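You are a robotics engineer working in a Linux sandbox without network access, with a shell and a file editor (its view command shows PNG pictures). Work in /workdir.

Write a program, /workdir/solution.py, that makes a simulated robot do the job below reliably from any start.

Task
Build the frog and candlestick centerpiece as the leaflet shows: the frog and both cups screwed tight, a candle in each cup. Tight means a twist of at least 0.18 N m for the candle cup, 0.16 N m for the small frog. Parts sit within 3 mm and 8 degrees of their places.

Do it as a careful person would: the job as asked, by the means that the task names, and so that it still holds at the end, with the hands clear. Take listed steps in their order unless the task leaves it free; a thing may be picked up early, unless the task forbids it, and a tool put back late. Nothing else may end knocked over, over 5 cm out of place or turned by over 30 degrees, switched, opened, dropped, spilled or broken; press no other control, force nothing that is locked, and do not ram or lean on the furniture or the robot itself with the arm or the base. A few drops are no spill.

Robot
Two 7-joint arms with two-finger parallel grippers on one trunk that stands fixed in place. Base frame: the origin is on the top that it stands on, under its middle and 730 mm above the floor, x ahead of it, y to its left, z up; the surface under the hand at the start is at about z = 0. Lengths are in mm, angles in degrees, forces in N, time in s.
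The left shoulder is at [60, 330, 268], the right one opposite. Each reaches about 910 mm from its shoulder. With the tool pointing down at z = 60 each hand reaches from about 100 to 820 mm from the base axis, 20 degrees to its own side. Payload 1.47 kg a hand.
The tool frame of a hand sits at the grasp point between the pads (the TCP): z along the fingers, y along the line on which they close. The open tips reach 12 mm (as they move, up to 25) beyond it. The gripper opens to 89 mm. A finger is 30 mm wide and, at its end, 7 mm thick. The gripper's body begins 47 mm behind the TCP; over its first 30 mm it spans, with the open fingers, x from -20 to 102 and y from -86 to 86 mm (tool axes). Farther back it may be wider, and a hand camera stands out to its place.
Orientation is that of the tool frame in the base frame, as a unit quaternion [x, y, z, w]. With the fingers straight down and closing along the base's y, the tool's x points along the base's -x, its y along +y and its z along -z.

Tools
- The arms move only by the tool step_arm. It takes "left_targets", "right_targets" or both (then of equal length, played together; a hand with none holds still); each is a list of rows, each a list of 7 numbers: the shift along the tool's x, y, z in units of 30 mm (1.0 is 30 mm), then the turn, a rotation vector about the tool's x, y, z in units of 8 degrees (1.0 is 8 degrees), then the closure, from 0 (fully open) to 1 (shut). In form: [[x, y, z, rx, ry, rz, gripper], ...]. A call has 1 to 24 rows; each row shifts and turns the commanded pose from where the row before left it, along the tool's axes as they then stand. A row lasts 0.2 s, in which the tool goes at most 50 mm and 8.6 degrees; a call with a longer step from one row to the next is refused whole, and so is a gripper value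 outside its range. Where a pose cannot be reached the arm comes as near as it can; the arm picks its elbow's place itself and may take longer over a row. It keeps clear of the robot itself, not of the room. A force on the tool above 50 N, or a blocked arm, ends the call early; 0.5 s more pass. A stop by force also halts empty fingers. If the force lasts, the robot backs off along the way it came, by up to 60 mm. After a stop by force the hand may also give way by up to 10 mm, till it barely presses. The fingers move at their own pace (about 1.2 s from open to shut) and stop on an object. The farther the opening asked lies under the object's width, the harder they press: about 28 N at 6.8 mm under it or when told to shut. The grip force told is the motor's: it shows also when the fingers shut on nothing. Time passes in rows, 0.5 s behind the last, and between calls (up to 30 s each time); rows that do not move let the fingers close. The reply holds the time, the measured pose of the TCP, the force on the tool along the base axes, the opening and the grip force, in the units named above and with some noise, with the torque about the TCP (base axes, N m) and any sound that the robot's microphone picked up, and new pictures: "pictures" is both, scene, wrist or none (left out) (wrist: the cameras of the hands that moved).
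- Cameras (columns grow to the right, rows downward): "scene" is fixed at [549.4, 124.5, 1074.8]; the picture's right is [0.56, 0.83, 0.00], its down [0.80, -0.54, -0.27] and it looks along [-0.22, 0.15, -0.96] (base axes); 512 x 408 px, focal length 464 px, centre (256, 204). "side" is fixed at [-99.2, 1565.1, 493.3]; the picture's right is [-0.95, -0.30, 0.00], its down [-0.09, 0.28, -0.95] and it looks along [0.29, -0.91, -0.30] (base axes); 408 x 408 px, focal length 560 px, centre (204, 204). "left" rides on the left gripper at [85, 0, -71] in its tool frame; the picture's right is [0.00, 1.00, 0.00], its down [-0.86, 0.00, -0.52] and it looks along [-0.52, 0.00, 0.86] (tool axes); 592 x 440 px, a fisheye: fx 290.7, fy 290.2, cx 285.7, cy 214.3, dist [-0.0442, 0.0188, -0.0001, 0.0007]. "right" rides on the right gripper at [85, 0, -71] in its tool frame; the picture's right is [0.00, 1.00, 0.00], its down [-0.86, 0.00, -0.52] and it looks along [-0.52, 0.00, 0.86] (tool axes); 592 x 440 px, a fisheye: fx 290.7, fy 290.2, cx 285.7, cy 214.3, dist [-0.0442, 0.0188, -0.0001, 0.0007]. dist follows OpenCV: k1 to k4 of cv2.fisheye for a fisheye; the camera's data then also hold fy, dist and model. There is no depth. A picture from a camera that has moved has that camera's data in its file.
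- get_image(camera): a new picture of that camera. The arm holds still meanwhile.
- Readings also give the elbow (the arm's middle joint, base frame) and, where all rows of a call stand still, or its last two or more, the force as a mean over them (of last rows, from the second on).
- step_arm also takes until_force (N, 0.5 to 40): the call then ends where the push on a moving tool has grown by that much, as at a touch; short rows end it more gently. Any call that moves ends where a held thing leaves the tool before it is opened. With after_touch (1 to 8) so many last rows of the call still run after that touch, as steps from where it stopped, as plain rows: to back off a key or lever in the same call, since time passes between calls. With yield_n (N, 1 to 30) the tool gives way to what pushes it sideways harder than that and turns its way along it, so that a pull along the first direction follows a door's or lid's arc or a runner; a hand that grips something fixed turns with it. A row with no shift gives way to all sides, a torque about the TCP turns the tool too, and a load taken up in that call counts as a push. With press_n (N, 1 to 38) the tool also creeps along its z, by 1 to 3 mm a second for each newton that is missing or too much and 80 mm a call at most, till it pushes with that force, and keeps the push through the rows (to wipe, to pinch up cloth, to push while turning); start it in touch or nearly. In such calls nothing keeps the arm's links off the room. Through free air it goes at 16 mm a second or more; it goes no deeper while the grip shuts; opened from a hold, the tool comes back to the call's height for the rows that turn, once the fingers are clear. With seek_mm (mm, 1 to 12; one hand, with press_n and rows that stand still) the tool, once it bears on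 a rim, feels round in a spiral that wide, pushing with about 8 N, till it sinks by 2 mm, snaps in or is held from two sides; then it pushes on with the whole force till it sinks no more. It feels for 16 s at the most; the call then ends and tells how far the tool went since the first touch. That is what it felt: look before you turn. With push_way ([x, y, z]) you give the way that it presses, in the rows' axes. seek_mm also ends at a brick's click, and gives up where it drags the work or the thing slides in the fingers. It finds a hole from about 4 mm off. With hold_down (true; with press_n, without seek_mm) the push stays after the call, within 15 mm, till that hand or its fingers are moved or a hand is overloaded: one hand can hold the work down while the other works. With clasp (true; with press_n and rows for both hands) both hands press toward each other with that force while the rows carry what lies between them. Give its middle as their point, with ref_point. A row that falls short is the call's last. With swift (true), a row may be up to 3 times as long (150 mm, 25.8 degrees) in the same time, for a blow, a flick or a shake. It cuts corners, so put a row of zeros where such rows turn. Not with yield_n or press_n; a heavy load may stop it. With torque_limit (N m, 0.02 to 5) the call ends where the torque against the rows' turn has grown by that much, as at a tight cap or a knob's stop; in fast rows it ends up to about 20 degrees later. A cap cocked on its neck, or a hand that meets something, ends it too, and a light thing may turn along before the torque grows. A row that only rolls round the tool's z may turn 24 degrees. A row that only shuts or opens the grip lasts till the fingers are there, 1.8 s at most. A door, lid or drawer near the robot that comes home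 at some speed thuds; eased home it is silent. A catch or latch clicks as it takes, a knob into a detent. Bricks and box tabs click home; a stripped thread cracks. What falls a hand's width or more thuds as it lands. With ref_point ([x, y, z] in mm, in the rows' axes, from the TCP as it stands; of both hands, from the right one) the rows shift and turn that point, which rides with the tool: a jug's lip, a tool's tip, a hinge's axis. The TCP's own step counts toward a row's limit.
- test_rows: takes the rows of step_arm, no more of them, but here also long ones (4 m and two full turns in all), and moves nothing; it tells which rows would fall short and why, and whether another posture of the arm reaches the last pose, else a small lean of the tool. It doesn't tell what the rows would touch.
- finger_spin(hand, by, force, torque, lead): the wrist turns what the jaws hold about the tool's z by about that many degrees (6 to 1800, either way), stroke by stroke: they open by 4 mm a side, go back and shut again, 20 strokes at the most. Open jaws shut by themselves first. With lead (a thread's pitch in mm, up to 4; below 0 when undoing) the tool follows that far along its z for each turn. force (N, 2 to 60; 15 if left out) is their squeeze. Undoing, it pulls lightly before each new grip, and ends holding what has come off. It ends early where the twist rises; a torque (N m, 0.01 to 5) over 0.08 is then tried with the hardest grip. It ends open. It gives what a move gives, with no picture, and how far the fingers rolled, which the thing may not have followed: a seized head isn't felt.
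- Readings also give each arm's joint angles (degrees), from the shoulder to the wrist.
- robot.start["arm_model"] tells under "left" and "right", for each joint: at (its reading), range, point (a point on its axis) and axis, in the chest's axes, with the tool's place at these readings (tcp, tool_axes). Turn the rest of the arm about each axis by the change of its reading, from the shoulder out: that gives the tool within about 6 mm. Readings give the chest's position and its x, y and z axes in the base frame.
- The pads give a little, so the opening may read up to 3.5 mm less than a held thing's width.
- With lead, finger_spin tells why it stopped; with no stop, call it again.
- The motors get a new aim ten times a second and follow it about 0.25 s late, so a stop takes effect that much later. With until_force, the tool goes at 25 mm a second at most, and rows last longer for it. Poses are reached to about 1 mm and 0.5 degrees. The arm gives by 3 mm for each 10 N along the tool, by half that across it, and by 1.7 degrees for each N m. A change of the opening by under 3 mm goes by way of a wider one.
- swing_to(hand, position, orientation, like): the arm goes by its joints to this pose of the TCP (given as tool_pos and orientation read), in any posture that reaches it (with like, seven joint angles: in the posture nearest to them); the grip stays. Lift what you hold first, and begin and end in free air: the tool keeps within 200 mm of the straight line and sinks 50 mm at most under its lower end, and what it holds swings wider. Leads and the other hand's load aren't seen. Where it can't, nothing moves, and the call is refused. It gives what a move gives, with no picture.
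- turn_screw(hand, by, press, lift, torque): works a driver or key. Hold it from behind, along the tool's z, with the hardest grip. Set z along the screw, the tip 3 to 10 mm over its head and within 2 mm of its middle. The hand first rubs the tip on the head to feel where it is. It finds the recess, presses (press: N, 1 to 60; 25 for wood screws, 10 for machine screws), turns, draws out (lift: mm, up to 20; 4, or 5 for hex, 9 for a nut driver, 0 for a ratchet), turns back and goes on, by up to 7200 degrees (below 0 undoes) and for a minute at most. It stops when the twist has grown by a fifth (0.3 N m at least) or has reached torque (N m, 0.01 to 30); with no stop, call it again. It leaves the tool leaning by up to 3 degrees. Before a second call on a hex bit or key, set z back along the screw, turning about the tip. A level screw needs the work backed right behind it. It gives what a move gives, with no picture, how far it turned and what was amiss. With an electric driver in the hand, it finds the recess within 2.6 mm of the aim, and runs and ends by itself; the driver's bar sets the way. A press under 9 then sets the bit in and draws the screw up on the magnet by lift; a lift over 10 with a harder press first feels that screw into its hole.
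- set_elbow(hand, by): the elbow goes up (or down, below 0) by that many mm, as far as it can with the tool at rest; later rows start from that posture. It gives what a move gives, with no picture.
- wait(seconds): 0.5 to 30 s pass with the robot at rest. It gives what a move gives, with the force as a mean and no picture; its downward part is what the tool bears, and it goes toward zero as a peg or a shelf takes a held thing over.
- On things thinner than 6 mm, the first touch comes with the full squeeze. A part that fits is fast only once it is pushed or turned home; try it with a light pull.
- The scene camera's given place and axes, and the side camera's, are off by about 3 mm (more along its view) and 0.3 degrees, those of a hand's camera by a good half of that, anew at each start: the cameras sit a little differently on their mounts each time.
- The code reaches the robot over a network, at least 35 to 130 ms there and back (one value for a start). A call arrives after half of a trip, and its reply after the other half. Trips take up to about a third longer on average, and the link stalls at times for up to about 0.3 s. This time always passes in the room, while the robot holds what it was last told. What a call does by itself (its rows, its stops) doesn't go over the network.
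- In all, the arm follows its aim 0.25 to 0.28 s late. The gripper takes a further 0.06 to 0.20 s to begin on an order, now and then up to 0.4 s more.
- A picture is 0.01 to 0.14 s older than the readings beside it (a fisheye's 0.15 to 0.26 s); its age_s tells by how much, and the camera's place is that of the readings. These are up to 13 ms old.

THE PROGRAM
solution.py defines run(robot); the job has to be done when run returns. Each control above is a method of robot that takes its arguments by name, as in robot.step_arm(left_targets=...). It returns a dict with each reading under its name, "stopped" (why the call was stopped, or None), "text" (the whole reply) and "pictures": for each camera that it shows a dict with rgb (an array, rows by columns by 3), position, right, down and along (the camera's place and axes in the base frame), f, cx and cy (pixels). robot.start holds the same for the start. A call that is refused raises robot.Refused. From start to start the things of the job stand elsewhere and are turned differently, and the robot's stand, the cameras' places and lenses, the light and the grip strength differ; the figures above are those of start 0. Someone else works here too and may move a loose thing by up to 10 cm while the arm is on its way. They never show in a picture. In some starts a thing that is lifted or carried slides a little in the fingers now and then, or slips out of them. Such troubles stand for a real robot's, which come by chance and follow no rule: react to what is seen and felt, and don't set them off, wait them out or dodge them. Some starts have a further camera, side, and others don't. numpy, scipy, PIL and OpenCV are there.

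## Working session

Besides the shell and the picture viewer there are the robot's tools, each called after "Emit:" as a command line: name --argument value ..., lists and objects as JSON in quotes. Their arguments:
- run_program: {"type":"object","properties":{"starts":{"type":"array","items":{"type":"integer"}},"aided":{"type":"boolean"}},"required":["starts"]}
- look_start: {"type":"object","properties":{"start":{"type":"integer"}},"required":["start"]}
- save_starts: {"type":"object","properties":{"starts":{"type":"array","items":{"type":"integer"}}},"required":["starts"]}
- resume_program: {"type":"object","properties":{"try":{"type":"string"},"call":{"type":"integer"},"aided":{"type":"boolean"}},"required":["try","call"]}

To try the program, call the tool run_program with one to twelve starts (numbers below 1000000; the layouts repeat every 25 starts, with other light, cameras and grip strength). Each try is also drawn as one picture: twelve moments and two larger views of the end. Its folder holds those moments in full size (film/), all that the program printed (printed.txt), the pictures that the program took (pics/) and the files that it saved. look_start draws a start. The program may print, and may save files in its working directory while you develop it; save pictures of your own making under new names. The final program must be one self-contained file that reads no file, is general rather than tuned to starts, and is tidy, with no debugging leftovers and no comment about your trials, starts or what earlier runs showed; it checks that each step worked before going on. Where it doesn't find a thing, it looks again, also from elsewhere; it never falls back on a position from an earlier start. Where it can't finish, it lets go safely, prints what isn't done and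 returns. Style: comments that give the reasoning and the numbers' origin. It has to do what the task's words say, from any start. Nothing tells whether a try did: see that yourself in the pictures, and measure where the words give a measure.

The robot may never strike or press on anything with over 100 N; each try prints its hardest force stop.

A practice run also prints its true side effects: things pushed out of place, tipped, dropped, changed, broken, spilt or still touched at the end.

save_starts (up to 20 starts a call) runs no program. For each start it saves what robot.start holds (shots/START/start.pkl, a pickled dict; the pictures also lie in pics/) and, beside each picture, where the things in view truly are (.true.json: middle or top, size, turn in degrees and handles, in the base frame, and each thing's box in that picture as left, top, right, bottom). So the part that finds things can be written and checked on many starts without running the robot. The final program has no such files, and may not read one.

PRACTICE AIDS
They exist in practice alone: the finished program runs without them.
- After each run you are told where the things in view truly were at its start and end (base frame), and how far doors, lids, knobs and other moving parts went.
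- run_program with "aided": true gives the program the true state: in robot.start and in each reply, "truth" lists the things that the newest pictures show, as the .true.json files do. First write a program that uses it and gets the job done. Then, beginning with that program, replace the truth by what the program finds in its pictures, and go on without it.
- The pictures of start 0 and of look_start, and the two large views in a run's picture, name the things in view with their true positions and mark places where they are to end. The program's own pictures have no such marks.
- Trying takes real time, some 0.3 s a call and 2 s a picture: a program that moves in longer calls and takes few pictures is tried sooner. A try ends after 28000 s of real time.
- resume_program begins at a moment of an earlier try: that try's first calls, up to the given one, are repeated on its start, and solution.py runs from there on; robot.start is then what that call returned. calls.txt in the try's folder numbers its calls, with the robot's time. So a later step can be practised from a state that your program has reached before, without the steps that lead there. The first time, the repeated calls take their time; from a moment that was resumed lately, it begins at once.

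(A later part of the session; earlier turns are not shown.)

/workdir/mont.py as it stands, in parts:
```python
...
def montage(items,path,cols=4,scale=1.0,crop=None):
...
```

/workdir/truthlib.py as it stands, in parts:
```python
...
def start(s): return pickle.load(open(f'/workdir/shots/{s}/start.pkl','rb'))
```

View /workdir/view/a.png

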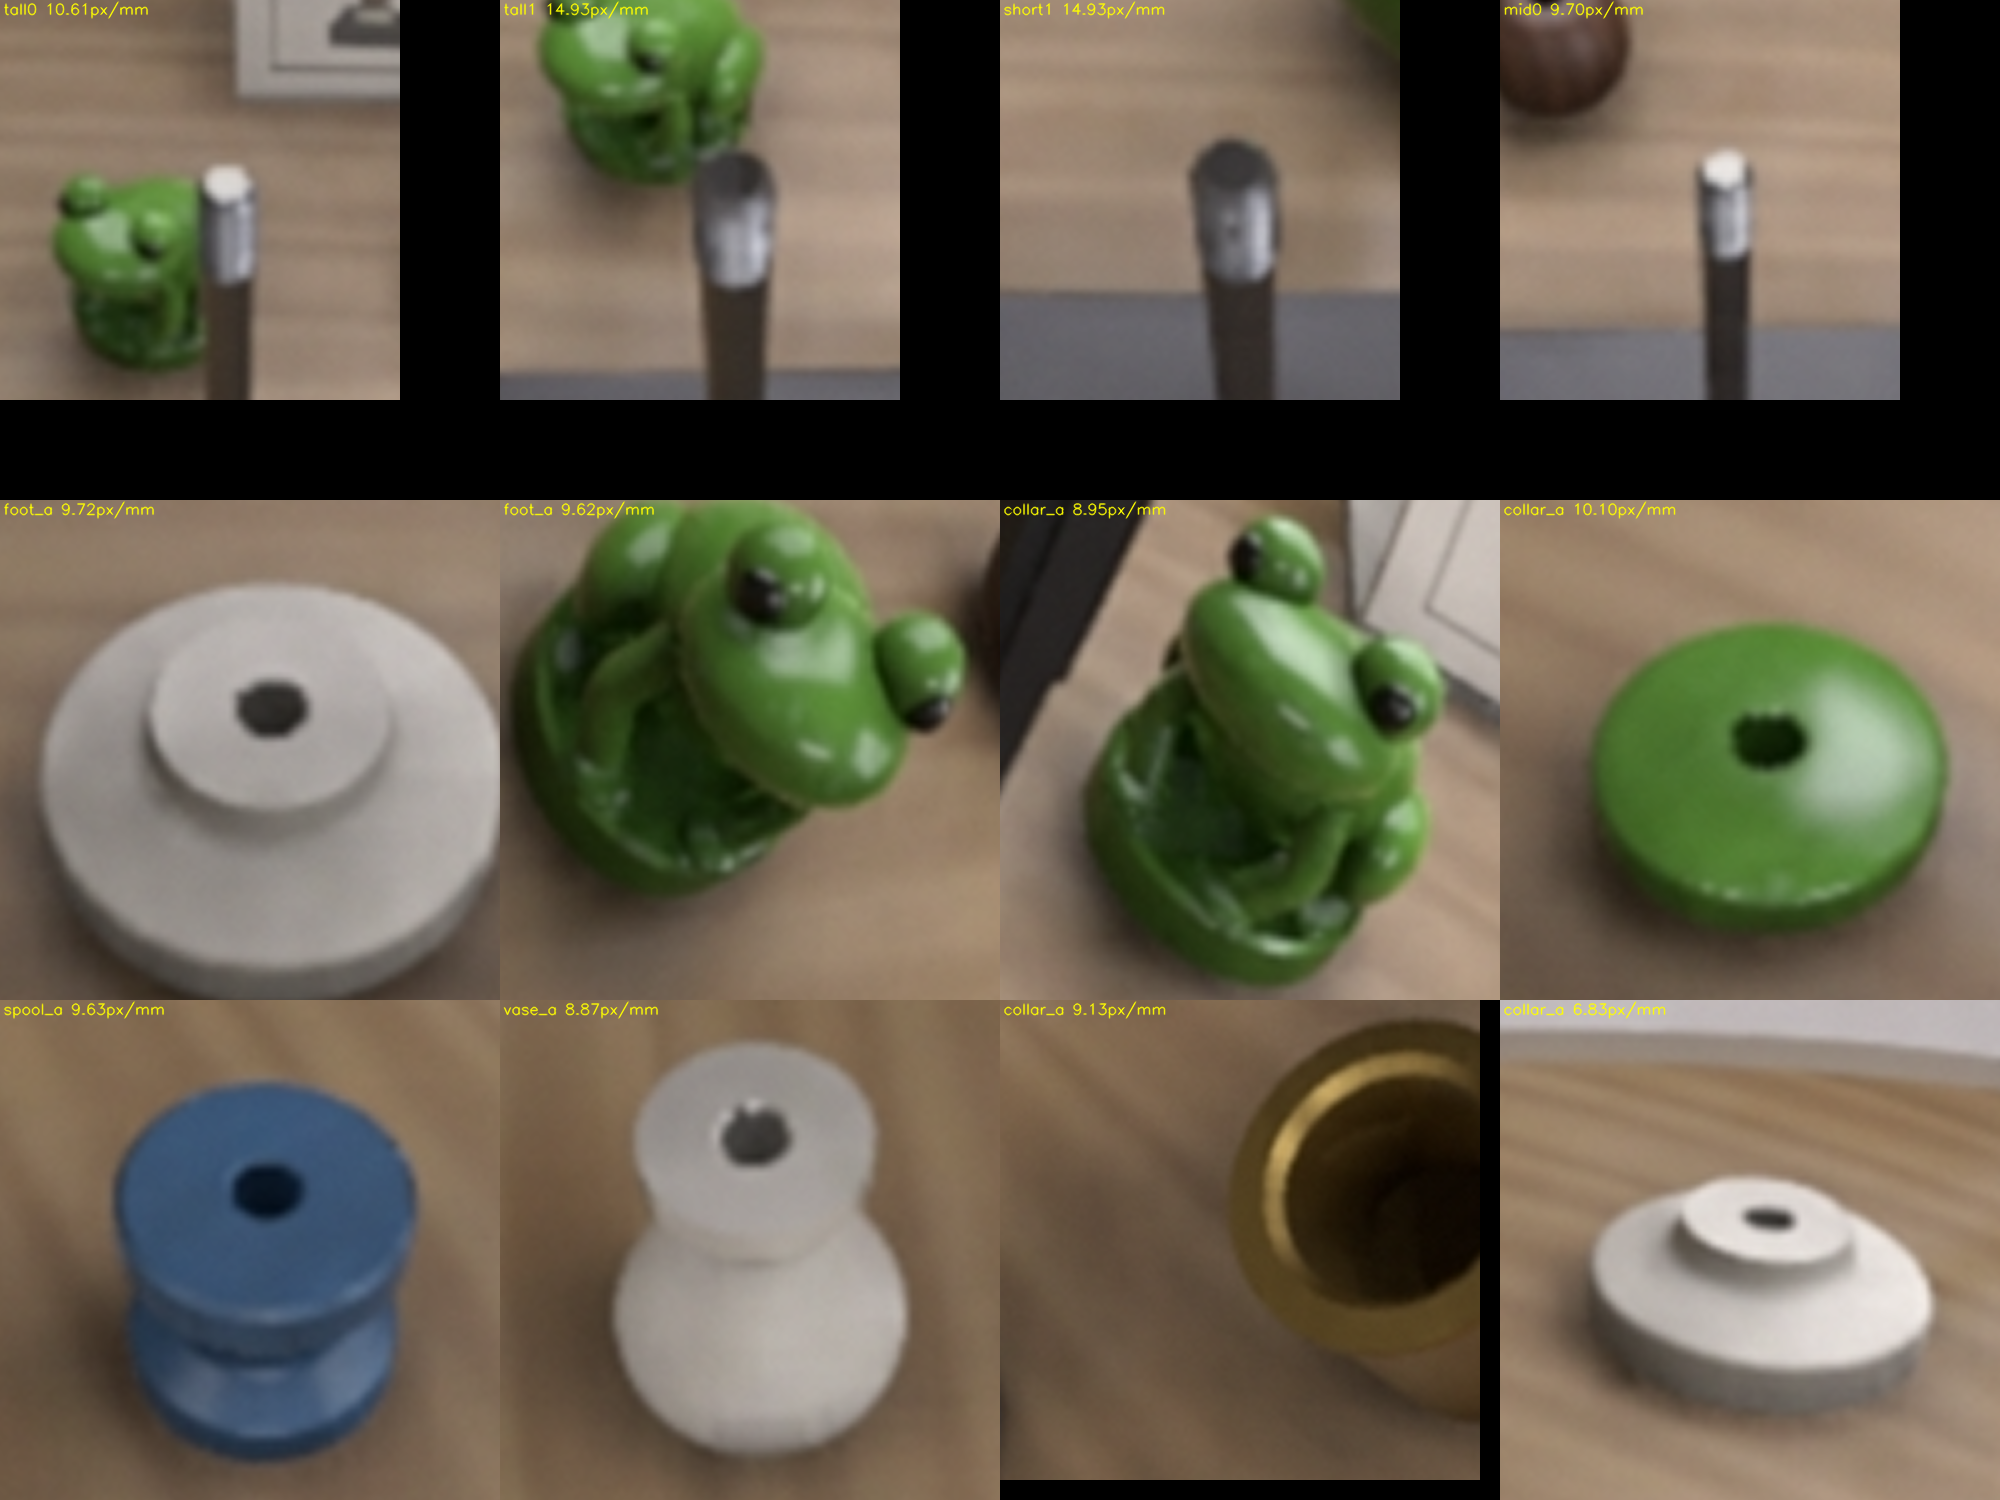

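```bash
cd /workdir; cat > kin.py <<'E'
import numpy as np
from scipy.spatial.transform import Rotation as Rot
def fk(m,q):
    R=np.eye(3); t=np.zeros(3); pts=[]; axes=[]
    for a,p,ax,v in zip(m['at'],m['point'],m['axis'],q):
        p=R@np.array(p)+t; ax=R@np.array(ax); ax/=np.linalg.norm(ax); pts.append(p); axes.append(ax)
        Q=Rot.from_rotvec(ax*np.radians(v-a)).as_matrix()
        R=Q@R; t=Q@(t-p)+p
    return R@np.array(m['tcp'])+t, R@np.array(m['tool_axes']).T, np.array(pts), np.array(axes)
E
python3 -c "
from kin import *; from truthlib import *
np.set_printoptions(suppress=True,precision=3)
for s in (0,1,6):
  st=start(s)
  for h in ('left','right'):
    m=st['arm_model'][h]
    p,R,pts,ax=fk(m,np.zeros(7))
    print(h,m['at']); print(p,R.round(3).tolist()); print(np.c_[pts.round(1),ax.round(3)]) if s==0 else 0
m=start(0)['arm_model']['left']
print(fk(m,[-59.2, -36.5, 45.5, 126.6, 25.9, 81.6, 155.9])[0]+[0,0,268], [421.4, 326.6, 298.1])
for s in range(25):
  st=start(s); print(s,st['left_joint angles'],st['right_joint angles'],st['left_orientation'],st['right_orientation'])
"
```

```text
left [-76.47, -19.54, 45.57, 124.73, 14.79, 69.79, 142.19]
[-40.856 330.002 882.505] [[-1.0, -0.0, 0.0], [0.0, -1.0, 0.0], [0.0, 0.0, 1.0]]
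[[ 60.  330.    0.    0.    0.   -1. ]
 [ 60.  330.    0.   -0.    1.    0. ]
 [ 60.  330.  293.1  -0.    0.   -1. ]
 [112.5 330.  293.1  -0.    1.    0. ]
 [ 35.  330.  635.7  -0.    0.   -1. ]
 [ 35.  330.  635.7  -0.    1.    0. ]
 [-40.9 330.  732.7  -0.   -0.   -1. ]]
right [35.11, 12.52, 8.04, 88.57, -1.77, 79.02, -136.7]
[ -41.08  -329.993  882.38 ] [[-1.0, -0.0, 0.0], [0.0, -1.0, 0.0], [0.0, 0.0, 1.0]]
[[  60.  -330.     0.     0.     0.     1. ]
 [  60.  -330.     0.     0.     1.     0. ]
 [  60.  -330.   293.1   -0.     0.     1. ]
 [ 112.4 -330.   293.     0.     1.    -0. ]
 [  34.9 -329.9  635.6    0.     0.     1. ]
 [  34.9 -329.9  635.6    0.     1.    -0. ]
 [ -41.1 -330.   732.6    0.     0.     1. ]]
left [48.44, 5.62, 1.57, 95.56, -0.18, 78.82, -129.95]
[-41.11  329.959 882.332] [[-1.0, -0.0, -0.0], [0.0, -1.0, 0.0], [-0.0, 0.0, 1.0]]
right [-48.83, -37.1, 19.81, 127.78, 11.8, 87.71, 146.7]
[ -40.972 -330.045  882.257] [[-1.0, -0.0, -0.0], [0.0, -1.0, -0.0], [-0.0, -0.0, 1.0]]
left [37.44, 17.95, 8.55, 95.14, -2.85, 67.13, -133.31]
[-41.02  329.985 882.359] [[-1.0, 0.0, 0.0], [-0.0, -1.0, 0.0], [0.0, 0.0, 1.0]]
right [-87.74, -15.03, -0.95, 122.93, -0.26, 72.09, 91.42]
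[ -40.99  -330.029  882.264] [[-1.0, -0.0, 0.0], [0.0, -1.0, 0.0], [0.0, 0.0, 1.0]]
[421.4   326.196 298.543] [421.4, 326.6, 298.1]
0 [-76.5, -19.5, 45.6, 124.7, 14.8, 69.8, 142.2] [35.1, 12.5, 8.0, 88.6, -1.8, 79.0, -136.7] [0.0, 1.0, 0.0, 0.001] [0.0, 1.0, 0.0, 0.0]
1 [48.4, 5.6, 1.6, 95.6, -0.2, 78.8, -129.9] [-48.8, -37.1, 19.8, 127.8, 11.8, 87.7, 146.7] [0.0, 1.0, 0.0, 0.0] [0.0, 1.0, 0.0, 0.0]
2 [37.6, 15.4, 6.2, 98.6, -1.8, 66.1, -135.7] [-62.1, -29.5, 38.6, 131.0, 18.7, 73.7, 147.2] [0.0, 1.0, 0.0, 0.0] [0.0, 1.0, 0.0, 0.0]
3 [43.2, 2.4, 4.7, 101.8, -0.2, 75.8, -132.0] [-73.9, -14.2, 2.0, 127.2, 0.5, 67.0, 107.9] [0.0, 1.0, 0.0, 0.0] [0.0, 1.0, 0.0, 0.0]
4 [46.6, 8.1, 5.4, 94.7, -0.8, 77.2, -127.9] [-79.7, -15.4, -8.0, 120.8, -2.2, 74.5, 93.1] [0.0, 1.0, 0.0, 0.0] [0.0, 1.0, 0.0, 0.0]
5 [26.7, -18.6, -18.9, 130.9, -6.4, 67.0, -168.7] [49.5, -17.7, -12.0, 119.9, -3.7, 77.5, -141.1] [0.0, 1.0, 0.0, 0.0] [0.0, 1.0, 0.0, 0.0]
6 [37.4, 17.9, 8.6, 95.1, -2.8, 67.1, -133.3] [-87.7, -15.0, -1.0, 122.9, -0.3, 72.1, 91.4] [0.0, 1.0, 0.0, 0.0] [0.0, 1.0, 0.0, 0.0]
7 [-52.4, -36.6, 17.6, 127.0, 10.4, 88.3, 141.6] [39.3, 15.2, 5.1, 93.1, -1.4, 71.7, -135.4] [0.0, 1.0, 0.0, 0.0] [0.0, 1.0, 0.0, 0.0]
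8 [4.0, 5.8, 23.3, 107.2, -2.5, 67.5, -151.9] [72.9, -45.6, -40.1, 124.4, -27.4, 93.1, -139.3] [0.0, 1.0, 0.0, 0.0] [0.0, 1.0, 0.0, 0.0]
9 [38.4, -18.4, -15.5, 127.1, -5.1, 70.8, -154.6] [59.8, -24.2, -21.6, 119.1, -8.7, 83.6, -139.1] [0.0, 1.0, 0.0, 0.0] [0.0, 1.0, 0.0, 0.0]
10 [29.5, 19.6, 11.0, 85.9, -3.8, 74.9, -139.1] [-49.3, -25.5, 10.8, 120.6, 4.7, 84.5, 140.1] [0.0, 1.0, 0.0, 0.0] [0.0, 1.0, 0.0, 0.0]
11 [25.1, 11.2, 17.6, 95.3, -3.5, 74.0, -136.6] [-86.5, -15.0, -1.9, 112.1, -0.5, 82.9, 91.7] [0.0, 1.0, 0.0, 0.0] [0.0, 1.0, 0.0, 0.0]
12 [40.0, 14.8, 3.1, 99.1, -0.9, 66.1, -136.6] [-60.2, -30.4, 25.1, 121.9, 12.4, 86.1, 140.9] [0.0, 1.0, 0.0, 0.0] [0.0, 1.0, 0.0, 0.0]
13 [-57.0, -18.7, 40.6, 118.5, 12.4, 76.2, 159.1] [36.3, -8.0, 4.6, 111.6, 0.7, 76.4, -139.3] [0.0, 1.0, 0.0, 0.0] [0.0, 1.0, 0.0, 0.0]
14 [61.6, -29.8, -24.6, 126.9, -12.1, 80.8, -138.1] [83.2, -20.1, -50.3, 118.5, -15.9, 75.2, -141.1] [0.0, 1.0, 0.0, 0.0] [0.0, 1.0, 0.0, 0.0]
15 [74.5, -47.7, -40.1, 123.7, -28.6, 95.6, -138.0] [8.6, 14.1, 25.0, 94.1, -6.2, 73.1, -145.3] [-0.001, 1.0, 0.0, 0.0] [0.0, 1.0, 0.0, 0.0]
16 [52.0, -34.5, -18.3, 126.1, -10.3, 87.0, -142.7] [51.2, -21.3, -14.8, 123.9, -5.4, 76.8, -141.4] [0.0, 1.0, 0.0, 0.0] [0.0, 1.0, 0.0, 0.0]
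17 [31.3, 12.0, 11.8, 86.3, -2.4, 82.0, -136.8] [-68.4, -22.4, 38.4, 128.6, 14.6, 69.9, 142.6] [0.0, 1.0, 0.0, 0.0] [0.0, 1.0, 0.0, 0.0]
18 [30.4, 13.1, 13.5, 93.7, -3.1, 73.6, -135.6] [-86.9, -14.7, -1.7, 125.3, -0.5, 69.4, 91.6] [0.0, 1.0, 0.0, 0.0] [0.0, 1.0, 0.0, 0.0]
19 [40.2, 12.7, 2.1, 84.3, -0.5, 83.0, -137.6] [-67.1, -19.5, 32.4, 116.3, 10.5, 80.6, 142.0] [0.0, 1.0, 0.0, 0.0] [0.0, 1.0, 0.0, 0.0]
20 [43.5, 2.6, 4.6, 102.8, -0.2, 74.7, -131.9] [-60.5, -32.4, 29.9, 124.9, 15.6, 84.1, 143.7] [0.0, 1.0, 0.0, 0.0] [0.0, 1.0, 0.0, 0.0]
21 [38.7, -18.4, -15.4, 124.8, -5.0, 73.0, -154.5] [82.9, -23.1, -52.5, 126.7, -19.5, 69.0, -140.0] [0.0, 1.0, 0.0, 0.0] [0.0, 1.0, 0.0, 0.0]
22 [45.1, 6.6, 5.6, 90.1, -0.6, 83.4, -129.3] [-61.2, -30.4, 28.1, 123.2, 13.8, 84.4, 142.1] [0.0, 1.0, 0.0, 0.0] [0.0, 1.0, 0.0, 0.0]
23 [39.6, 14.1, 3.9, 94.2, -1.0, 71.7, -136.3] [-70.4, -21.2, 44.9, 127.5, 16.0, 68.7, 146.5] [0.0, 1.0, 0.0, 0.0] [-0.001, 1.0, 0.0, 0.001]
24 [37.5, -21.8, -15.4, 121.7, -5.8, 79.4, -155.8] [59.8, -26.0, -22.1, 121.3, -9.6, 83.1, -139.1] [-0.001, 1.0, 0.0, 0.0] [0.0, 1.0, 0.0, 0.0]
```

```bash
cd /workdir; cat > base_exp.py <<'E'
import numpy as np, pickle, time, cv2
from scipy.spatial.transform import Rotation as Rot
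DOWN=np.array([[-1.,0,0],[0,1,0],[0,0,-1]])
def Rz(a): return Rot.from_euler('z',a,degrees=True).as_matrix()
def Ry(a): return Rot.from_euler('y',a,degrees=True).as_matrix()
def wrap(a): return (a+180)%360-180
def tip(w): return 12-42.04+np.sqrt(55**2-(35.465-(89-w)/2)**2)
PICS={}
class Arm:
    def __init__(s,robot,side):
        s.r=robot; s.side=side; s.read(robot.start); s.grip=1-robot.start[side+'_opening']/89 if robot.start[side+'_finger_force']<3 else 1.0; s.grip=float(np.clip(s.grip,0,1)); s.sync()
        s.sign=1 if side=='left' else -1; s.S=np.array([60,330.*s.sign])
    def read(s,rep):
        s.rep=rep
        s.p=np.array(rep[s.side+'_tool_pos']); s.R=Rot.from_quat(rep[s.side+'_orientation']).as_matrix()
        s.F=np.array(rep[s.side+'_ft_force']); s.q=np.array(rep[s.side+'_joint angles'])
    def sync(s): s.cp=s.p.copy(); s.cR=s.R.copy()
    def rowsof(s,poses):
        out=[];p0,R0=s.cp,s.cR
        for p,R in poses:
            out.append([float(v) for v in (*(R0.T@(p-p0)/30),*(Rot.from_matrix(R0.T@R).as_rotvec(degrees=True)/8),s.grip)]); p0,R0=p,R
        return out
    def follow(s,poses,hold=0,tag='go',**kw):
        rows=s.rowsof(poses)+[[0,0,0,0,0,0,s.grip]]*hold
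        t=time.time()
        for i in range(0,len(rows),24):
            s.read(s.r.step_arm(**{s.side+'_targets':rows[i:i+24]},pictures='none',**kw))
            if s.rep['stopped']: break
        p,R=poses[-1]; s.cp=p; s.cR=R
        e=s.p-p; er=Rot.from_matrix(R.T@s.R).as_rotvec(degrees=True)
        s.say('%s %s err %s %s'%(tag,p.round(1),e.round(1),er.round(1))+' real %.1f'%(time.time()-t))
        if s.rep['stopped'] or np.linalg.norm(e)>7 or np.linalg.norm(er)>2 or 'press_n' in kw: s.sync()
        return s.rep
    def go(s,p,R=None,step=45,**kw):
        p=np.array(p,float); R=s.cR if R is None else R
        rv=Rot.from_matrix(s.cR.T@R).as_rotvec(degrees=True)
        n=max(1,int(np.ceil(max(np.linalg.norm(p-s.cp)/step,np.linalg.norm(rv)/8))))
        return s.follow([(s.cp+(p-s.cp)*i/n,s.cR@Rot.from_rotvec(rv*i/n,degrees=True).as_matrix()) for i in range(1,n+1)],**kw)
    def polar(s,p):
        d=p[:2]-s.S; return np.hypot(*d),np.degrees(np.arctan2(d[1],d[0]))
    def yaw(s): return np.degrees(np.arctan2(-s.cR[1,0],-s.cR[0,0]))
    def travel(s,p,yaw,**kw):
        p=np.array(p,float)
        r0,a0=s.polar(s.cp); r1,a1=s.polar(p); y0=s.yaw()
        t0=-s.sign*-s.q[6]; t0=t0+wrap(y0-a0-180-t0); t1=wrap(yaw-a1-180)
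        def pose(f):
            r,a,t,z=(1-f)*np.array([r0,a0,t0,s.cp[2]])+f*np.array([r1,a1,t1,p[2]])
            return np.array([*(s.S+r*np.array([np.cos(np.radians(a)),np.sin(np.radians(a))])),z]),Rz(a+t+180)@DOWN
        L=np.linalg.norm([r1-r0,max(r0,r1)*np.radians(a1-a0),p[2]-s.cp[2]]); T=abs(a1+t1-a0-t0)
        n=max(1,int(np.ceil(max(L/45,T/8))))
        return s.follow([pose(i/n) for i in range(1,n+1)],tag='travel',**kw)
    def settle(s,p,R=None,tol=.3,n=5):
        p=np.array(p,float); R=s.cR if R is None else R
        for i in range(n):
            if np.abs(s.p-p).max()<tol: break
            s.cp=s.p.copy(); s.follow([(p,R)],hold=1,tag='settle')
        s.cp=p
    def fingers(s,w,hold=1):
        s.grip=float(np.clip(1-w/89,0,1)); s.read(s.r.step_arm(**{s.side+'_targets':[[0,0,0,0,0,0,s.grip]]*hold},pictures='none')); s.say('fingers %s %s'%(w,s.p))
    def say(s,txt):
        r=s.rep
        print(s.side[0],txt,'t',r['time_s'],'F',r[s.side+'_ft_force'],'T',r[s.side+'_torque'],'op',r[s.side+'_opening'],r[s.side+'_finger_force'],'q',s.q.round().astype(int),r['stopped'] or '',{k:v for k,v in r.items() if not k.startswith(('left_','right_','chest')) and k not in('stopped','text','time_s','truth','pictures')} or '',[l for l in r['text'].split('\n') if ':' not in l] or '')
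    def pic(s,name,cam=None):
        cam=cam or s.side
        c=s.r.get_image(camera=cam)['pictures'][cam]; c['tcp']=s.p.copy(); c['R']=s.R.copy(); c['opening']=s.rep[s.side+'_opening']; PICS[name]=c
        pickle.dump(PICS,open('pics.pkl','wb'))
        return c
E
cp base_exp.py solution.py; cat >> solution.py <<'E'
def run(robot):
    L=Arm(robot,'left'); Rr=Arm(robot,'right')
    L.go([*L.p[:2],330]); Rr.go([*Rr.p[:2],330])
    Rr.travel([60,-700,330],-90-90)
    L.travel([430,330,330],180)
    def test(p,yaw):
        p=np.array(p,float); R=Rz(yaw)@DOWN
        r=robot.test_rows(left_targets=L.rowsof([(np.array([*p[:2],250]),R),(p,R)]))
        print(p,yaw,r['text'][:230])
    for x in (200,220,240,260,280,300):
        for yaw in (180,90,50): test([x,330,24],yaw)
    for x in (700,740,760,780): test([x,330,24],180)
    for y in (700,750,800,850,900,950): test([150,y,24],260)
    for p in ([100,100],[60,100],[130,0],[60,-90],[100,-100],[130,-60],[170,-225],[200,-200],[0,560]):
        a=L.polar(np.array(p))[1]
        for t in (0,60,-60): test([*p,24],180+a+t)
    print(robot.set_elbow(hand='left',by=100)['text'])
    L.read(robot.wait(seconds=.5)); L.sync()
    # finial foot
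    w=56; z=tip(w)+1.5
    L.travel([155,126,200],115); L.fingers(76)
    L.go([155,126,70],hold=1); L.pic('ff_over')
    L.go([155,126,z+6],step=20); L.settle([155,126,z]); L.pic('ff_at')
    L.fingers(0); L.pic('ff_held0')
    L.go([155,126,230]); L.pic('ff_held1')
    L.travel([345,381,230],240)
    L.pic('ff_held2')
    L.go([345,381,127+z+25],hold=1); L.pic('ff_rod0')
    L.go([345+30*np.cos(np.radians(240)),381+30*np.sin(np.radians(240)),127+z+8],hold=1); L.pic('ff_rod1')
    L.go([344.5,381.5,127+z+8]); L.settle([344.5,381.5,127+z+6]);L.pic('ff_rod2')
    L.go([344.5,381.5,127+z-10],step=2,until_force=3); L.pic('ff_rod3')
E
```

```text
(no output)
```

Emit:
run_program --starts '[0]'

```text
start 0: the program ran to its end; ended at 51 s after 92 calls; force stops 0; side effects: cp plinth1 is still touched; picture: runs/005_start0/film.png
truly, at the start (base frame, mm): three-rod base middle [345.0, 381.0, 90.0], turned -89.0 degrees; round foot middle [486.0, 611.0, 9.0], turned -21.0 degrees; ball bead middle [254.0, 52.0, 15.0], turned -145.0 degrees; vase spindle middle [97.0, 730.0, 26.0], turned -47.0 degrees; spacer ring middle [376.0, 180.0, 5.0], turned 165.0 degrees; spool spindle middle [265.0, 661.0, 15.0], turned 180.0 degrees; drip pan middle [458.0, -48.0, 6.0], turned -61.0 degrees; finial foot middle [155.0, 126.0, 9.0], turned 28.0 degrees; tapered stem middle [227.0, 479.0, 11.0], turned 47.0 degrees; finial collar middle [391.0, 592.0, 5.0], turned 175.0 degrees; finial ball middle [460.0, 238.0, 25.0], turned 100.0 degrees; round foot middle [356.0, -6.0, 9.0], turned -115.0 degrees; vase spindle middle [256.0, 144.0, 26.0], turned -159.0 degrees; ball bead middle [465.0, 419.0, 15.0], turned 72.0 degrees; drip pan middle [127.0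, -19.0, 6.0], turned 166.0 degrees; short candle middle [397.0, 74.0, 44.0], turned -28.0 degrees
truly, at the end (base frame, mm): three-rod base middle [345.0, 381.0, 90.0], turned -89.0 degrees; round foot middle [486.0, 611.0, 9.0], turned -21.0 degrees; ball bead middle [254.0, 52.0, 15.0], turned -145.0 degrees; vase spindle middle [97.0, 730.0, 26.0], turned -47.0 degrees; spacer ring middle [376.0, 180.0, 5.0], turned 165.0 degrees; spool spindle middle [265.0, 661.0, 15.0], turned 180.0 degrees; drip pan middle [458.0, -48.0, 6.0], turned -61.0 degrees; finial foot middle [345.0, 383.0, 137.0], turned 153.0 degrees; tapered stem middle [227.0, 479.0, 11.0], turned 47.0 degrees; finial collar middle [391.0, 592.0, 5.0], turned 175.0 degrees; finial ball middle [460.0, 238.0, 25.0], turned 100.0 degrees; round foot middle [356.0, -6.0, 9.0], turned -115.0 degrees; vase spindle middle [256.0, 144.0, 26.0], turned -159.0 degrees; ball bead middle [465.0, 419.0, 15.0], turned 72.0 degrees; drip pan middle [127.0, -19.0, 6.0], turned 166.0 degrees; short candle middle [397.0, 74.0, 44.0], turned -28.0 degrees
 about the tool's z of": [300.0, -200.0]} 
l go [345.  381.  175.1] err [-0.3  2.  -0.2] [ 0.1 -0.2  0.2] real 1.4 t 41.9 F [0.7, -0.6, 0.8] T [-0.01, 0.03, -0.01] op 55.5 27.5 q [-20 -33   9 156   6  58  44]  {"left joints allow a turn about the tool's z of": [280.0, -180.0]} 
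l go [330.  355.  158.1] err [-0.6  0.6 -0.4] [ 0.1 -0.2  0.2] real 1.1 t 43.0 F [-0.8, -0.2, -0.2] T [-0.01, 0.0, 0.01] op 55.5 27.4 q [-17 -37  11 161   8  56  48]  {"left joints allow a turn about the tool's z of": [290.0, -180.0]} 
l go [344.5 381.5 158.1] err [0.8 0.2 0.4] [ 0.2 -0.3  0.2] real 1.2 t 43.9 F [0.2, 0.2, 0.5] T [0.02, 0.02, 0.0] op 55.5 27.3 q [-20 -32   9 157   6  54  45]  {"left joints allow a turn about the tool's z of": [280.0, -180.0]} 
l settle [344.5 381.5 156.1] err [-1.  -0.5 -0.5] [ 0.1 -0.2  0.2] real 1.2 t 44.9 F [0.3, -0.7, -0.2] T [0.02, -0.04, 0.01] op 55.5 27.1 q [-19 -32   9 158   6  54  45]  {"left joints allow a turn about the tool's z of": [280.0, -180.0]} 
l settle [344.5 381.5 156.1] err [0.1 0.6 0.6] [ 0.1 -0.2  0.2] real 1.1 t 45.9 F [0.3, 0.4, 0.0] T [-0.03, 0.0, 0.03] op 55.5 27.4 q [-20 -32   9 158   6  54  44]  {"left joints allow a turn about the tool's z of": [280.0, -180.0]} 
l settle [344.5 381.5 156.1] err [ 0.7 -0.1 -1. ] [ 0.1 -0.2  0.2] real 1.4 t 46.9 F [0.4, 0.1, 0.2] T [-0.04, 0.03, -0.02] op 55.5 27.7 q [-20 -31   9 158   6  54  45]  {"left joints allow a turn about the tool's z of": [280.0, -180.0]} 
l settle [344.5 381.5 156.1] err [-1.2 -0.2  0.4] [ 0.1 -0.2  0.2] real 1.4 t 47.9 F [-0.8, 0.4, -0.2] T [-0.02, 0.03, -0.03] op 55.5 27.8 q [-19 -32   9 158   6  54  45]  {"left joints allow a turn about the tool's z of": [280.0, -180.0]} 
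l settle [344.5 381.5 156.1] err [-0.3  0.8  0.1] [ 0.1 -0.2  0.2] real 1.6 t 48.9 F [0.2, -1.1, 0.7] T [0.01, -0.02, 0.02] op 55.5 27.3 q [-20 -32   9 158   6  54  44]  {"left joints allow a turn about the tool's z of": [280.0, -180.0]} 
l go [344.5 381.5 140.1] err [ 0.   0.4 11.6] [ 0.2 -0.3  0.2] real 1.9 t 50.4 F [-0.1, -0.1, 0.0] T [-0.01, -0.03, 0.03] op 55.5 27.5 q [-20 -31   9 158   6  53  45] stopped in row 4 (left hand): the force on the tool changed by as much as was asked; the commanded pose now lies on the row's line, as far along as the tool got {"left joints allow a turn about the tool's z of": [280.0, -180.0], 'stopped in row 4 (left hand)': "the force on the tool changed by as much as was asked; the commanded pose now lies on the row's line, as far along as the tool got"}
```

```bash
cd /workdir; cut -c1-330 runs/005_start0/printed.txt | grep -v '^left_\|^right_'
```

```text
l go [428.7 503.4 330. ] err [-0.4  0.9  2.7] [-0.1 -0.1  0. ] real 1.1 t 1.0 F [0.2, -0.4, 0.8] T [-0.02, 0.0, -0.06] op 89.0 0.1 q [-76 -20  42 114  14  81 142]  {"left joints allow a turn about the tool's z of": [330.0, -80.0]} 
r go [461.7  32.8 330. ] err [-2.3 -1.3 -1.7] [0. 0. 0.] real 1.0 t 2.0 F [0.4, 0.3, 0.2] T [-0.03, 0.02, 0.02] op 88.8 0.1 q [  35   12    8   86   -2   82 -137]  {"right joints allow a turn about the tool's z of": [310.0, -40.0]} 
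r travel [  60. -700.  330.] err [-2.9  0.1 -1.1] [-0.1  0.3  0.2] real 6.8 t 8.8 F [-0.4, -0.4, 0.1] T [-0.01, 0.0, -0.02] op 88.8 0.1 q [-36 -31 -42 121 -20  84 -71]  {"right joints allow a turn about the tool's z of": [270.0, -150.0]} 
l travel [430. 330. 330.] err [-0.4  0.1  1.5] [ 0.1 -0.   0.3] real 4.6 t 14.0 F [-0.2, -0.3, 0.6] T [0.03, 0.01, 0.02] op 89.0 0.1 q [-34 -24  27 121  11  81 -11]  {"left joints allow a turn about the tool's z of": [180.0, -240.0]} 
[200. 330.  24.] 180 left hand would fall short: row 2 (row 2: joint 2, 4 at its end (1 is at the shoulder); short by 76.0 mm and 0.0 degrees; another posture of the arm reaches the last pose)
[200. 330.  24.] 90 left hand would fall short: row 2 (row 2: the arm would meet the robot's body; short by 223.0 mm and 0.0 degrees; no clear posture reaches the last pose from here; it does with the tool turned by [0.0, 30.0, 0.0] degrees about the
[200. 330.  24.] 50 left hand would fall short: row 2 (row 2: joint 2, 4 at its end (1 is at the shoulder); short by 76.0 mm and 0.0 degrees; another posture of the arm reaches the last pose)
[220. 330.  24.] 180 left hand would fall short: row 2 (row 2: joint 2, 4 at its end (1 is at the shoulder); short by 44.0 mm and 0.0 degrees; another posture of the arm reaches the last pose)
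[220. 330.  24.] 90 left hand would fall short: row 2 (row 2: joint 2, 4 at its end (1 is at the shoulder); short by 40.0 mm and 0.0 degrees; no clear posture reaches the last pose from here; it does with the tool turned by [-11.0, 11.0, 0.0] degrees
[220. 330.  24.] 50 left hand would fall short: row 2 (row 2: joint 2, 4 at its end (1 is at the shoulder); short by 40.0 mm and 0.0 degrees; another posture of the arm reaches the last pose)
[240. 330.  24.] 180 every row is in reach
[240. 330.  24.] 90 every row is in reach
[240. 330.  24.] 50 every row is in reach
[260. 330.  24.] 180 every row is in reach
[260. 330.  24.] 90 every row is in reach
[260. 330.  24.] 50 every row is in reach
[280. 330.  24.] 180 every row is in reach
[280. 330.  24.] 90 every row is in reach
[280. 330.  24.] 50 every row is in reach
[300. 330.  24.] 180 every row is in reach
[300. 330.  24.] 90 every row is in reach
[300. 330.  24.] 50 every row is in reach
[700. 330.  24.] 180 every row is in reach
[740. 330.  24.] 180 every row is in reach
[760. 330.  24.] 180 left hand would fall short: row 1 (row 1: the arm is stretched; short by 18.0 mm and 0.0 degrees; another posture of the arm reaches the last pose)
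[780. 330.  24.] 180 left hand would fall short: row 1, 2 (row 1: the arm is stretched; short by 41.0 mm and 0.0 degrees; another posture of the arm reaches the last pose)
[150. 700.  24.] 260 every row is in reach
[150. 750.  24.] 260 every row is in reach
[150. 800.  24.] 260 every row is in reach
[150. 850.  24.] 260 every row is in reach
[150. 900.  24.] 260 every row is in reach
[150. 950.  24.] 260 every row is in reach
[100. 100.  24.] 99.86580694308437 every row is in reach
[100. 100.  24.] 159.86580694308435 every row is in reach
[100. 100.  24.] 39.865806943084365 every row is in reach
[ 60. 100.  24.] 90.0 every row is in reach
[ 60. 100.  24.] 150.0 every row is in reach
[ 60. 100.  24.] 30.0 every row is in reach
[130.   0.  24.] 101.97613244420336 every row is in reach
[130.   0.  24.] 161.97613244420336 every row is in reach
[130.   0.  24.] 41.97613244420336 every row is in reach
[ 60. -90.  24.] 90.0 left hand would fall short: row 1, 2 (row 1: the arm would meet the other arm; short by 22.0 mm and 4.0 degrees; another posture of the arm reaches the last pose)
[ 60. -90.  24.] 150.0 every row is in reach
[ 60. -90.  24.] 30.0 left hand would fall short: row 2 (row 2: the arm would meet the robot's body; short by 29.0 mm and 0.0 degrees; no clear posture reaches the last pose from here)
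[ 100. -100.   24.] 95.31454566994475 left hand would fall short: row 1, 2 (row 1: the arm would meet the other arm; short by 14.0 mm and 2.0 degrees; another posture of the arm reaches the last pose)
[ 100. -100.   24.] 155.31454566994475 every row is in reach
[ 100. -100.   24.] 35.31454566994475 every row is in reach
[130. -60.  24.] 100.1755108430432 every row is in reach
[130. -60.  24.] 160.17551084304318 every row is in reach
[130. -60.  24.] 40.1755108430432 every row is in reach
[ 170. -225.   24.] 101.21063312887668 left hand would fall short: row 1, 2 (row 1: the arm would meet the other arm; short by 69.0 mm and 9.0 degrees; no clear posture reaches the last pose from here; it does with the tool turned by [-15.0, -3.0, 0.0] degrees about th
[ 170. -225.   24.] 161.21063312887668 left hand would fall short: row 1, 2 (row 1: the arm would meet the other arm; short by 44.0 mm and 1.0 degrees; no clear posture reaches the last pose from here; it does with the tool turned by [-13.0, -7.0, 0.0] degrees about th
[ 170. -225.   24.] 41.21063312887668 left hand would fall short: row 1, 2 (row 1: the arm would meet the other arm; short by 79.0 mm and 17.0 degrees; no clear posture reaches the last pose from here; it does with the tool turned by [-10.0, 11.0, 0.0] degrees about t
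[ 200. -200.   24.] 104.79676224505734 left hand would fall short: row 1, 2 (row 1: the arm would meet the other arm; short by 30.0 mm and 4.0 degrees; another posture of the arm reaches the last pose)
[ 200. -200.   24.] 164.79676224505732 every row is in reach
[ 200. -200.   24.] 44.79676224505734 left hand would fall short: row 1, 2 (row 1: the arm would meet the other arm; short by 38.0 mm and 8.0 degrees; another posture of the arm reaches the last pose)
[  0. 560.  24.] 284.6208739886317 every row is in reach
[  0. 560.  24.] 344.6208739886317 every row is in reach
[  0. 560.  24.] 224.62087398863167 every row is in reach
time_s: 19.6
left hand out of reach, approached as far as the arm can: row 1
chest position: [-0.1, -0.1, 268.0]
chest axes: [[1.0, 0.0, 0.0], [0.0, 1.0, 0.0], [0.0, 0.0, 1.0]]
l travel [155. 126. 200.] err [-1.3 -0.7 -0.8] [-0.   0.4  0.3] real 1.9 t 23.4 F [-0.3, -0.1, 0.2] T [0.01, -0.01, 0.0] op 89.0 0.1 q [ 30 -60  30 161  26  77 -26]  {"left joints allow a turn about the tool's z of": [250.0, -160.0]} 
l fingers 76 [154.  125.5 199.1] t 24.6 F [1.1, -1.0, -0.6] T [0.04, 0.03, 0.03] op 76.0 0.0 q [ 30 -60  29 161  26  77 -26]  {"left joints allow a turn about the tool's z of": [250.0, -160.0]} 
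l go [155. 126.  70.] err [-1.5 -3.2 -2.3] [-0.1  0.2  0.3] real 1.9 t 26.3 F [0.5, 0.9, 0.7] T [0.02, 0.0, 0.0] op 76.0 0.0 q [ 37 -39  40 175  36  43 -24]  {"left joints allow a turn about the tool's z of": [220.0, 0.0]} 
l go [155.  126.   29.1] err [ 0.9 -1.9 -0.7] [-0.2 -0.1  0.3] real 0.9 t 27.6 F [0.9, -0.4, 0.5] T [-0.03, 0.0, 0.01] op 76.0 0.0 q [ 41 -23  34 176  30  26 -20]  {"left joints allow a turn about the tool's z of": [220.0, 0.0]} 
l settle [155.  126.   23.1] err [0.6 1.2 0.1] [-0.2 -0.   0.3] real 0.8 t 28.6 F [0.3, 0.4, 0.2] T [0.01, 0.01, 0.01] op 76.0 0.1 q [ 41 -21  35 177  31  24 -20]  {"left joints allow a turn about the tool's z of": [220.0, 0.0]} 
l settle [155.  126.   23.1] err [-0.5 -0.6  0. ] [-0.2  0.1  0.2] real 0.9 t 29.6 F [0.0, 0.5, -1.0] T [-0.03, 0.01, 0.04] op 76.0 0.1 q [ 41 -21  35 177  31  24 -20]  {"left joints allow a turn about the tool's z of": [220.0, 0.0]} 
l settle [155.  126.   23.1] err [-0.5 -0.5  0. ] [-0.2  0.1  0.2] real 0.8 t 30.6 F [0.7, 0.0, 0.7] T [0.01, 0.02, -0.03] op 76.0 0.0 q [ 41 -21  35 177  31  24 -20]  {"left joints allow a turn about the tool's z of": [220.0, 0.0]} 
l settle [155.  126.   23.1] err [ 0.   0.3 -1. ] [-0.2 -0.   0.1] real 1.2 t 31.6 F [-0.7, -0.1, -0.5] T [0.01, -0.04, 0.01] op 76.0 0.0 q [ 41 -21  35 177  31  23 -20]  {"left joints allow a turn about the tool's z of": [220.0, 0.0]} 
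l settle [155.  126.   23.1] err [-0.1  0.4  0. ] [-0.2 -0.   0.3] real 0.8 t 32.6 F [-0.3, 0.2, 0.4] T [-0.02, -0.01, 0.01] op 76.0 0.2 q [ 41 -21  35 177  31  24 -20]  {"left joints allow a turn about the tool's z of": [220.0, 0.0]} 
l fingers 0 [154.6 126.4  23.2] t 34.9 F [0.0, 0.6, -0.1] T [-0.03, 0.01, 0.0] op 55.5 27.8 q [ 41 -21  35 177  31  24 -20]  {"left joints allow a turn about the tool's z of": [220.0, 0.0]} 
l go [155. 126. 230.] err [-0.4  0.5  2.6] [-0.2 -0.   0.3] real 2.6 t 36.7 F [0.8, 0.4, -0.1] T [0.02, -0.03, -0.04] op 55.5 27.2 q [ 39 -57  19 156  16  79 -18]  {"left joints allow a turn about the tool's z of": [250.0, -250.0]} 
l travel [345. 381. 230.] err [ 0.6  2.5 -0.7] [ 0.1 -0.4  0.2] real 5.1 t 40.6 F [-0.3, 0.0, -0.1] T [0.02, -0.01, 0.02] op 55.5 27.5 q [-20 -36   8 148   5  68  44]  {"left joints allow a turn about the tool's z of": [300.0, -200.0]} 
l go [345.  381.  175.1] err [-0.3  2.  -0.2] [ 0.1 -0.2  0.2] real 1.4 t 41.9 F [0.7, -0.6, 0.8] T [-0.01, 0.03, -0.01] op 55.5 27.5 q [-20 -33   9 156   6  58  44]  {"left joints allow a turn about the tool's z of": [280.0, -180.0]} 
l go [330.  355.  158.1] err [-0.6  0.6 -0.4] [ 0.1 -0.2  0.2] real 1.1 t 43.0 F [-0.8, -0.2, -0.2] T [-0.01, 0.0, 0.01] op 55.5 27.4 q [-17 -37  11 161   8  56  48]  {"left joints allow a turn about the tool's z of": [290.0, -180.0]} 
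l go [344.5 381.5 158.1] err [0.8 0.2 0.4] [ 0.2 -0.3  0.2] real 1.2 t 43.9 F [0.2, 0.2, 0.5] T [0.02, 0.02, 0.0] op 55.5 27.3 q [-20 -32   9 157   6  54  45]  {"left joints allow a turn about the tool's z of": [280.0, -180.0]} 
l settle [344.5 381.5 156.1] err [-1.  -0.5 -0.5] [ 0.1 -0.2  0.2] real 1.2 t 44.9 F [0.3, -0.7, -0.2] T [0.02, -0.04, 0.01] op 55.5 27.1 q [-19 -32   9 158   6  54  45]  {"left joints allow a turn about the tool's z of": [280.0, -180.0]} 
l settle [344.5 381.5 156.1] err [0.1 0.6 0.6] [ 0.1 -0.2  0.2] real 1.1 t 45.9 F [0.3, 0.4, 0.0] T [-0.03, 0.0, 0.03] op 55.5 27.4 q [-20 -32   9 158   6  54  44]  {"left joints allow a turn about the tool's z of": [280.0, -180.0]} 
l settle [344.5 381.5 156.1] err [ 0.7 -0.1 -1. ] [ 0.1 -0.2  0.2] real 1.4 t 46.9 F [0.4, 0.1, 0.2] T [-0.04, 0.03, -0.02] op 55.5 27.7 q [-20 -31   9 158   6  54  45]  {"left joints allow a turn about the tool's z of": [280.0, -180.0]} 
l settle [344.5 381.5 156.1] err [-1.2 -0.2  0.4] [ 0.1 -0.2  0.2] real 1.4 t 47.9 F [-0.8, 0.4, -0.2] T [-0.02, 0.03, -0.03] op 55.5 27.8 q [-19 -32   9 158   6  54  45]  {"left joints allow a turn about the tool's z of": [280.0, -180.0]} 
l settle [344.5 381.5 156.1] err [-0.3  0.8  0.1] [ 0.1 -0.2  0.2] real 1.6 t 48.9 F [0.2, -1.1, 0.7] T [0.01, -0.02, 0.02] op 55.5 27.3 q [-20 -32   9 158   6  54  44]  {"left joints allow a turn about the tool's z of": [280.0, -180.0]} 
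l go [344.5 381.5 140.1] err [ 0.   0.4 11.6] [ 0.2 -0.3  0.2] real 1.9 t 50.4 F [-0.1, -0.1, 0.0] T [-0.01, -0.03, 0.03] op 55.5 27.5 q [-20 -31   9 158   6  53  45] stopped in row 4 (left hand): the force on the tool changed by as much as was asked; the commanded pose now lies on the row's line, as far along as the tool got {"
```

```bash
cd /workdir; python3 -c "
import pickle; from mont import *; from camlib import *
P=pickle.load(open('runs/005_start0/pics.pkl','rb'))
montage([(n,P[n]['rgb']) for n in ['ff_over','ff_at','ff_held0','ff_held2','ff_rod0','ff_rod1','ff_rod2','ff_rod3']],'view/a.png',4,1.7,(150,120,420,400))
c=P['ff_rod3']; print(c['position'],c['tcp'],c['R'].T@(c['position']-c['tcp']))
"
```

```text
[387.5 453.9 221.9] [344.5 381.9 151.7] [ 83.49080852   0.80151494 -70.63768446]
```

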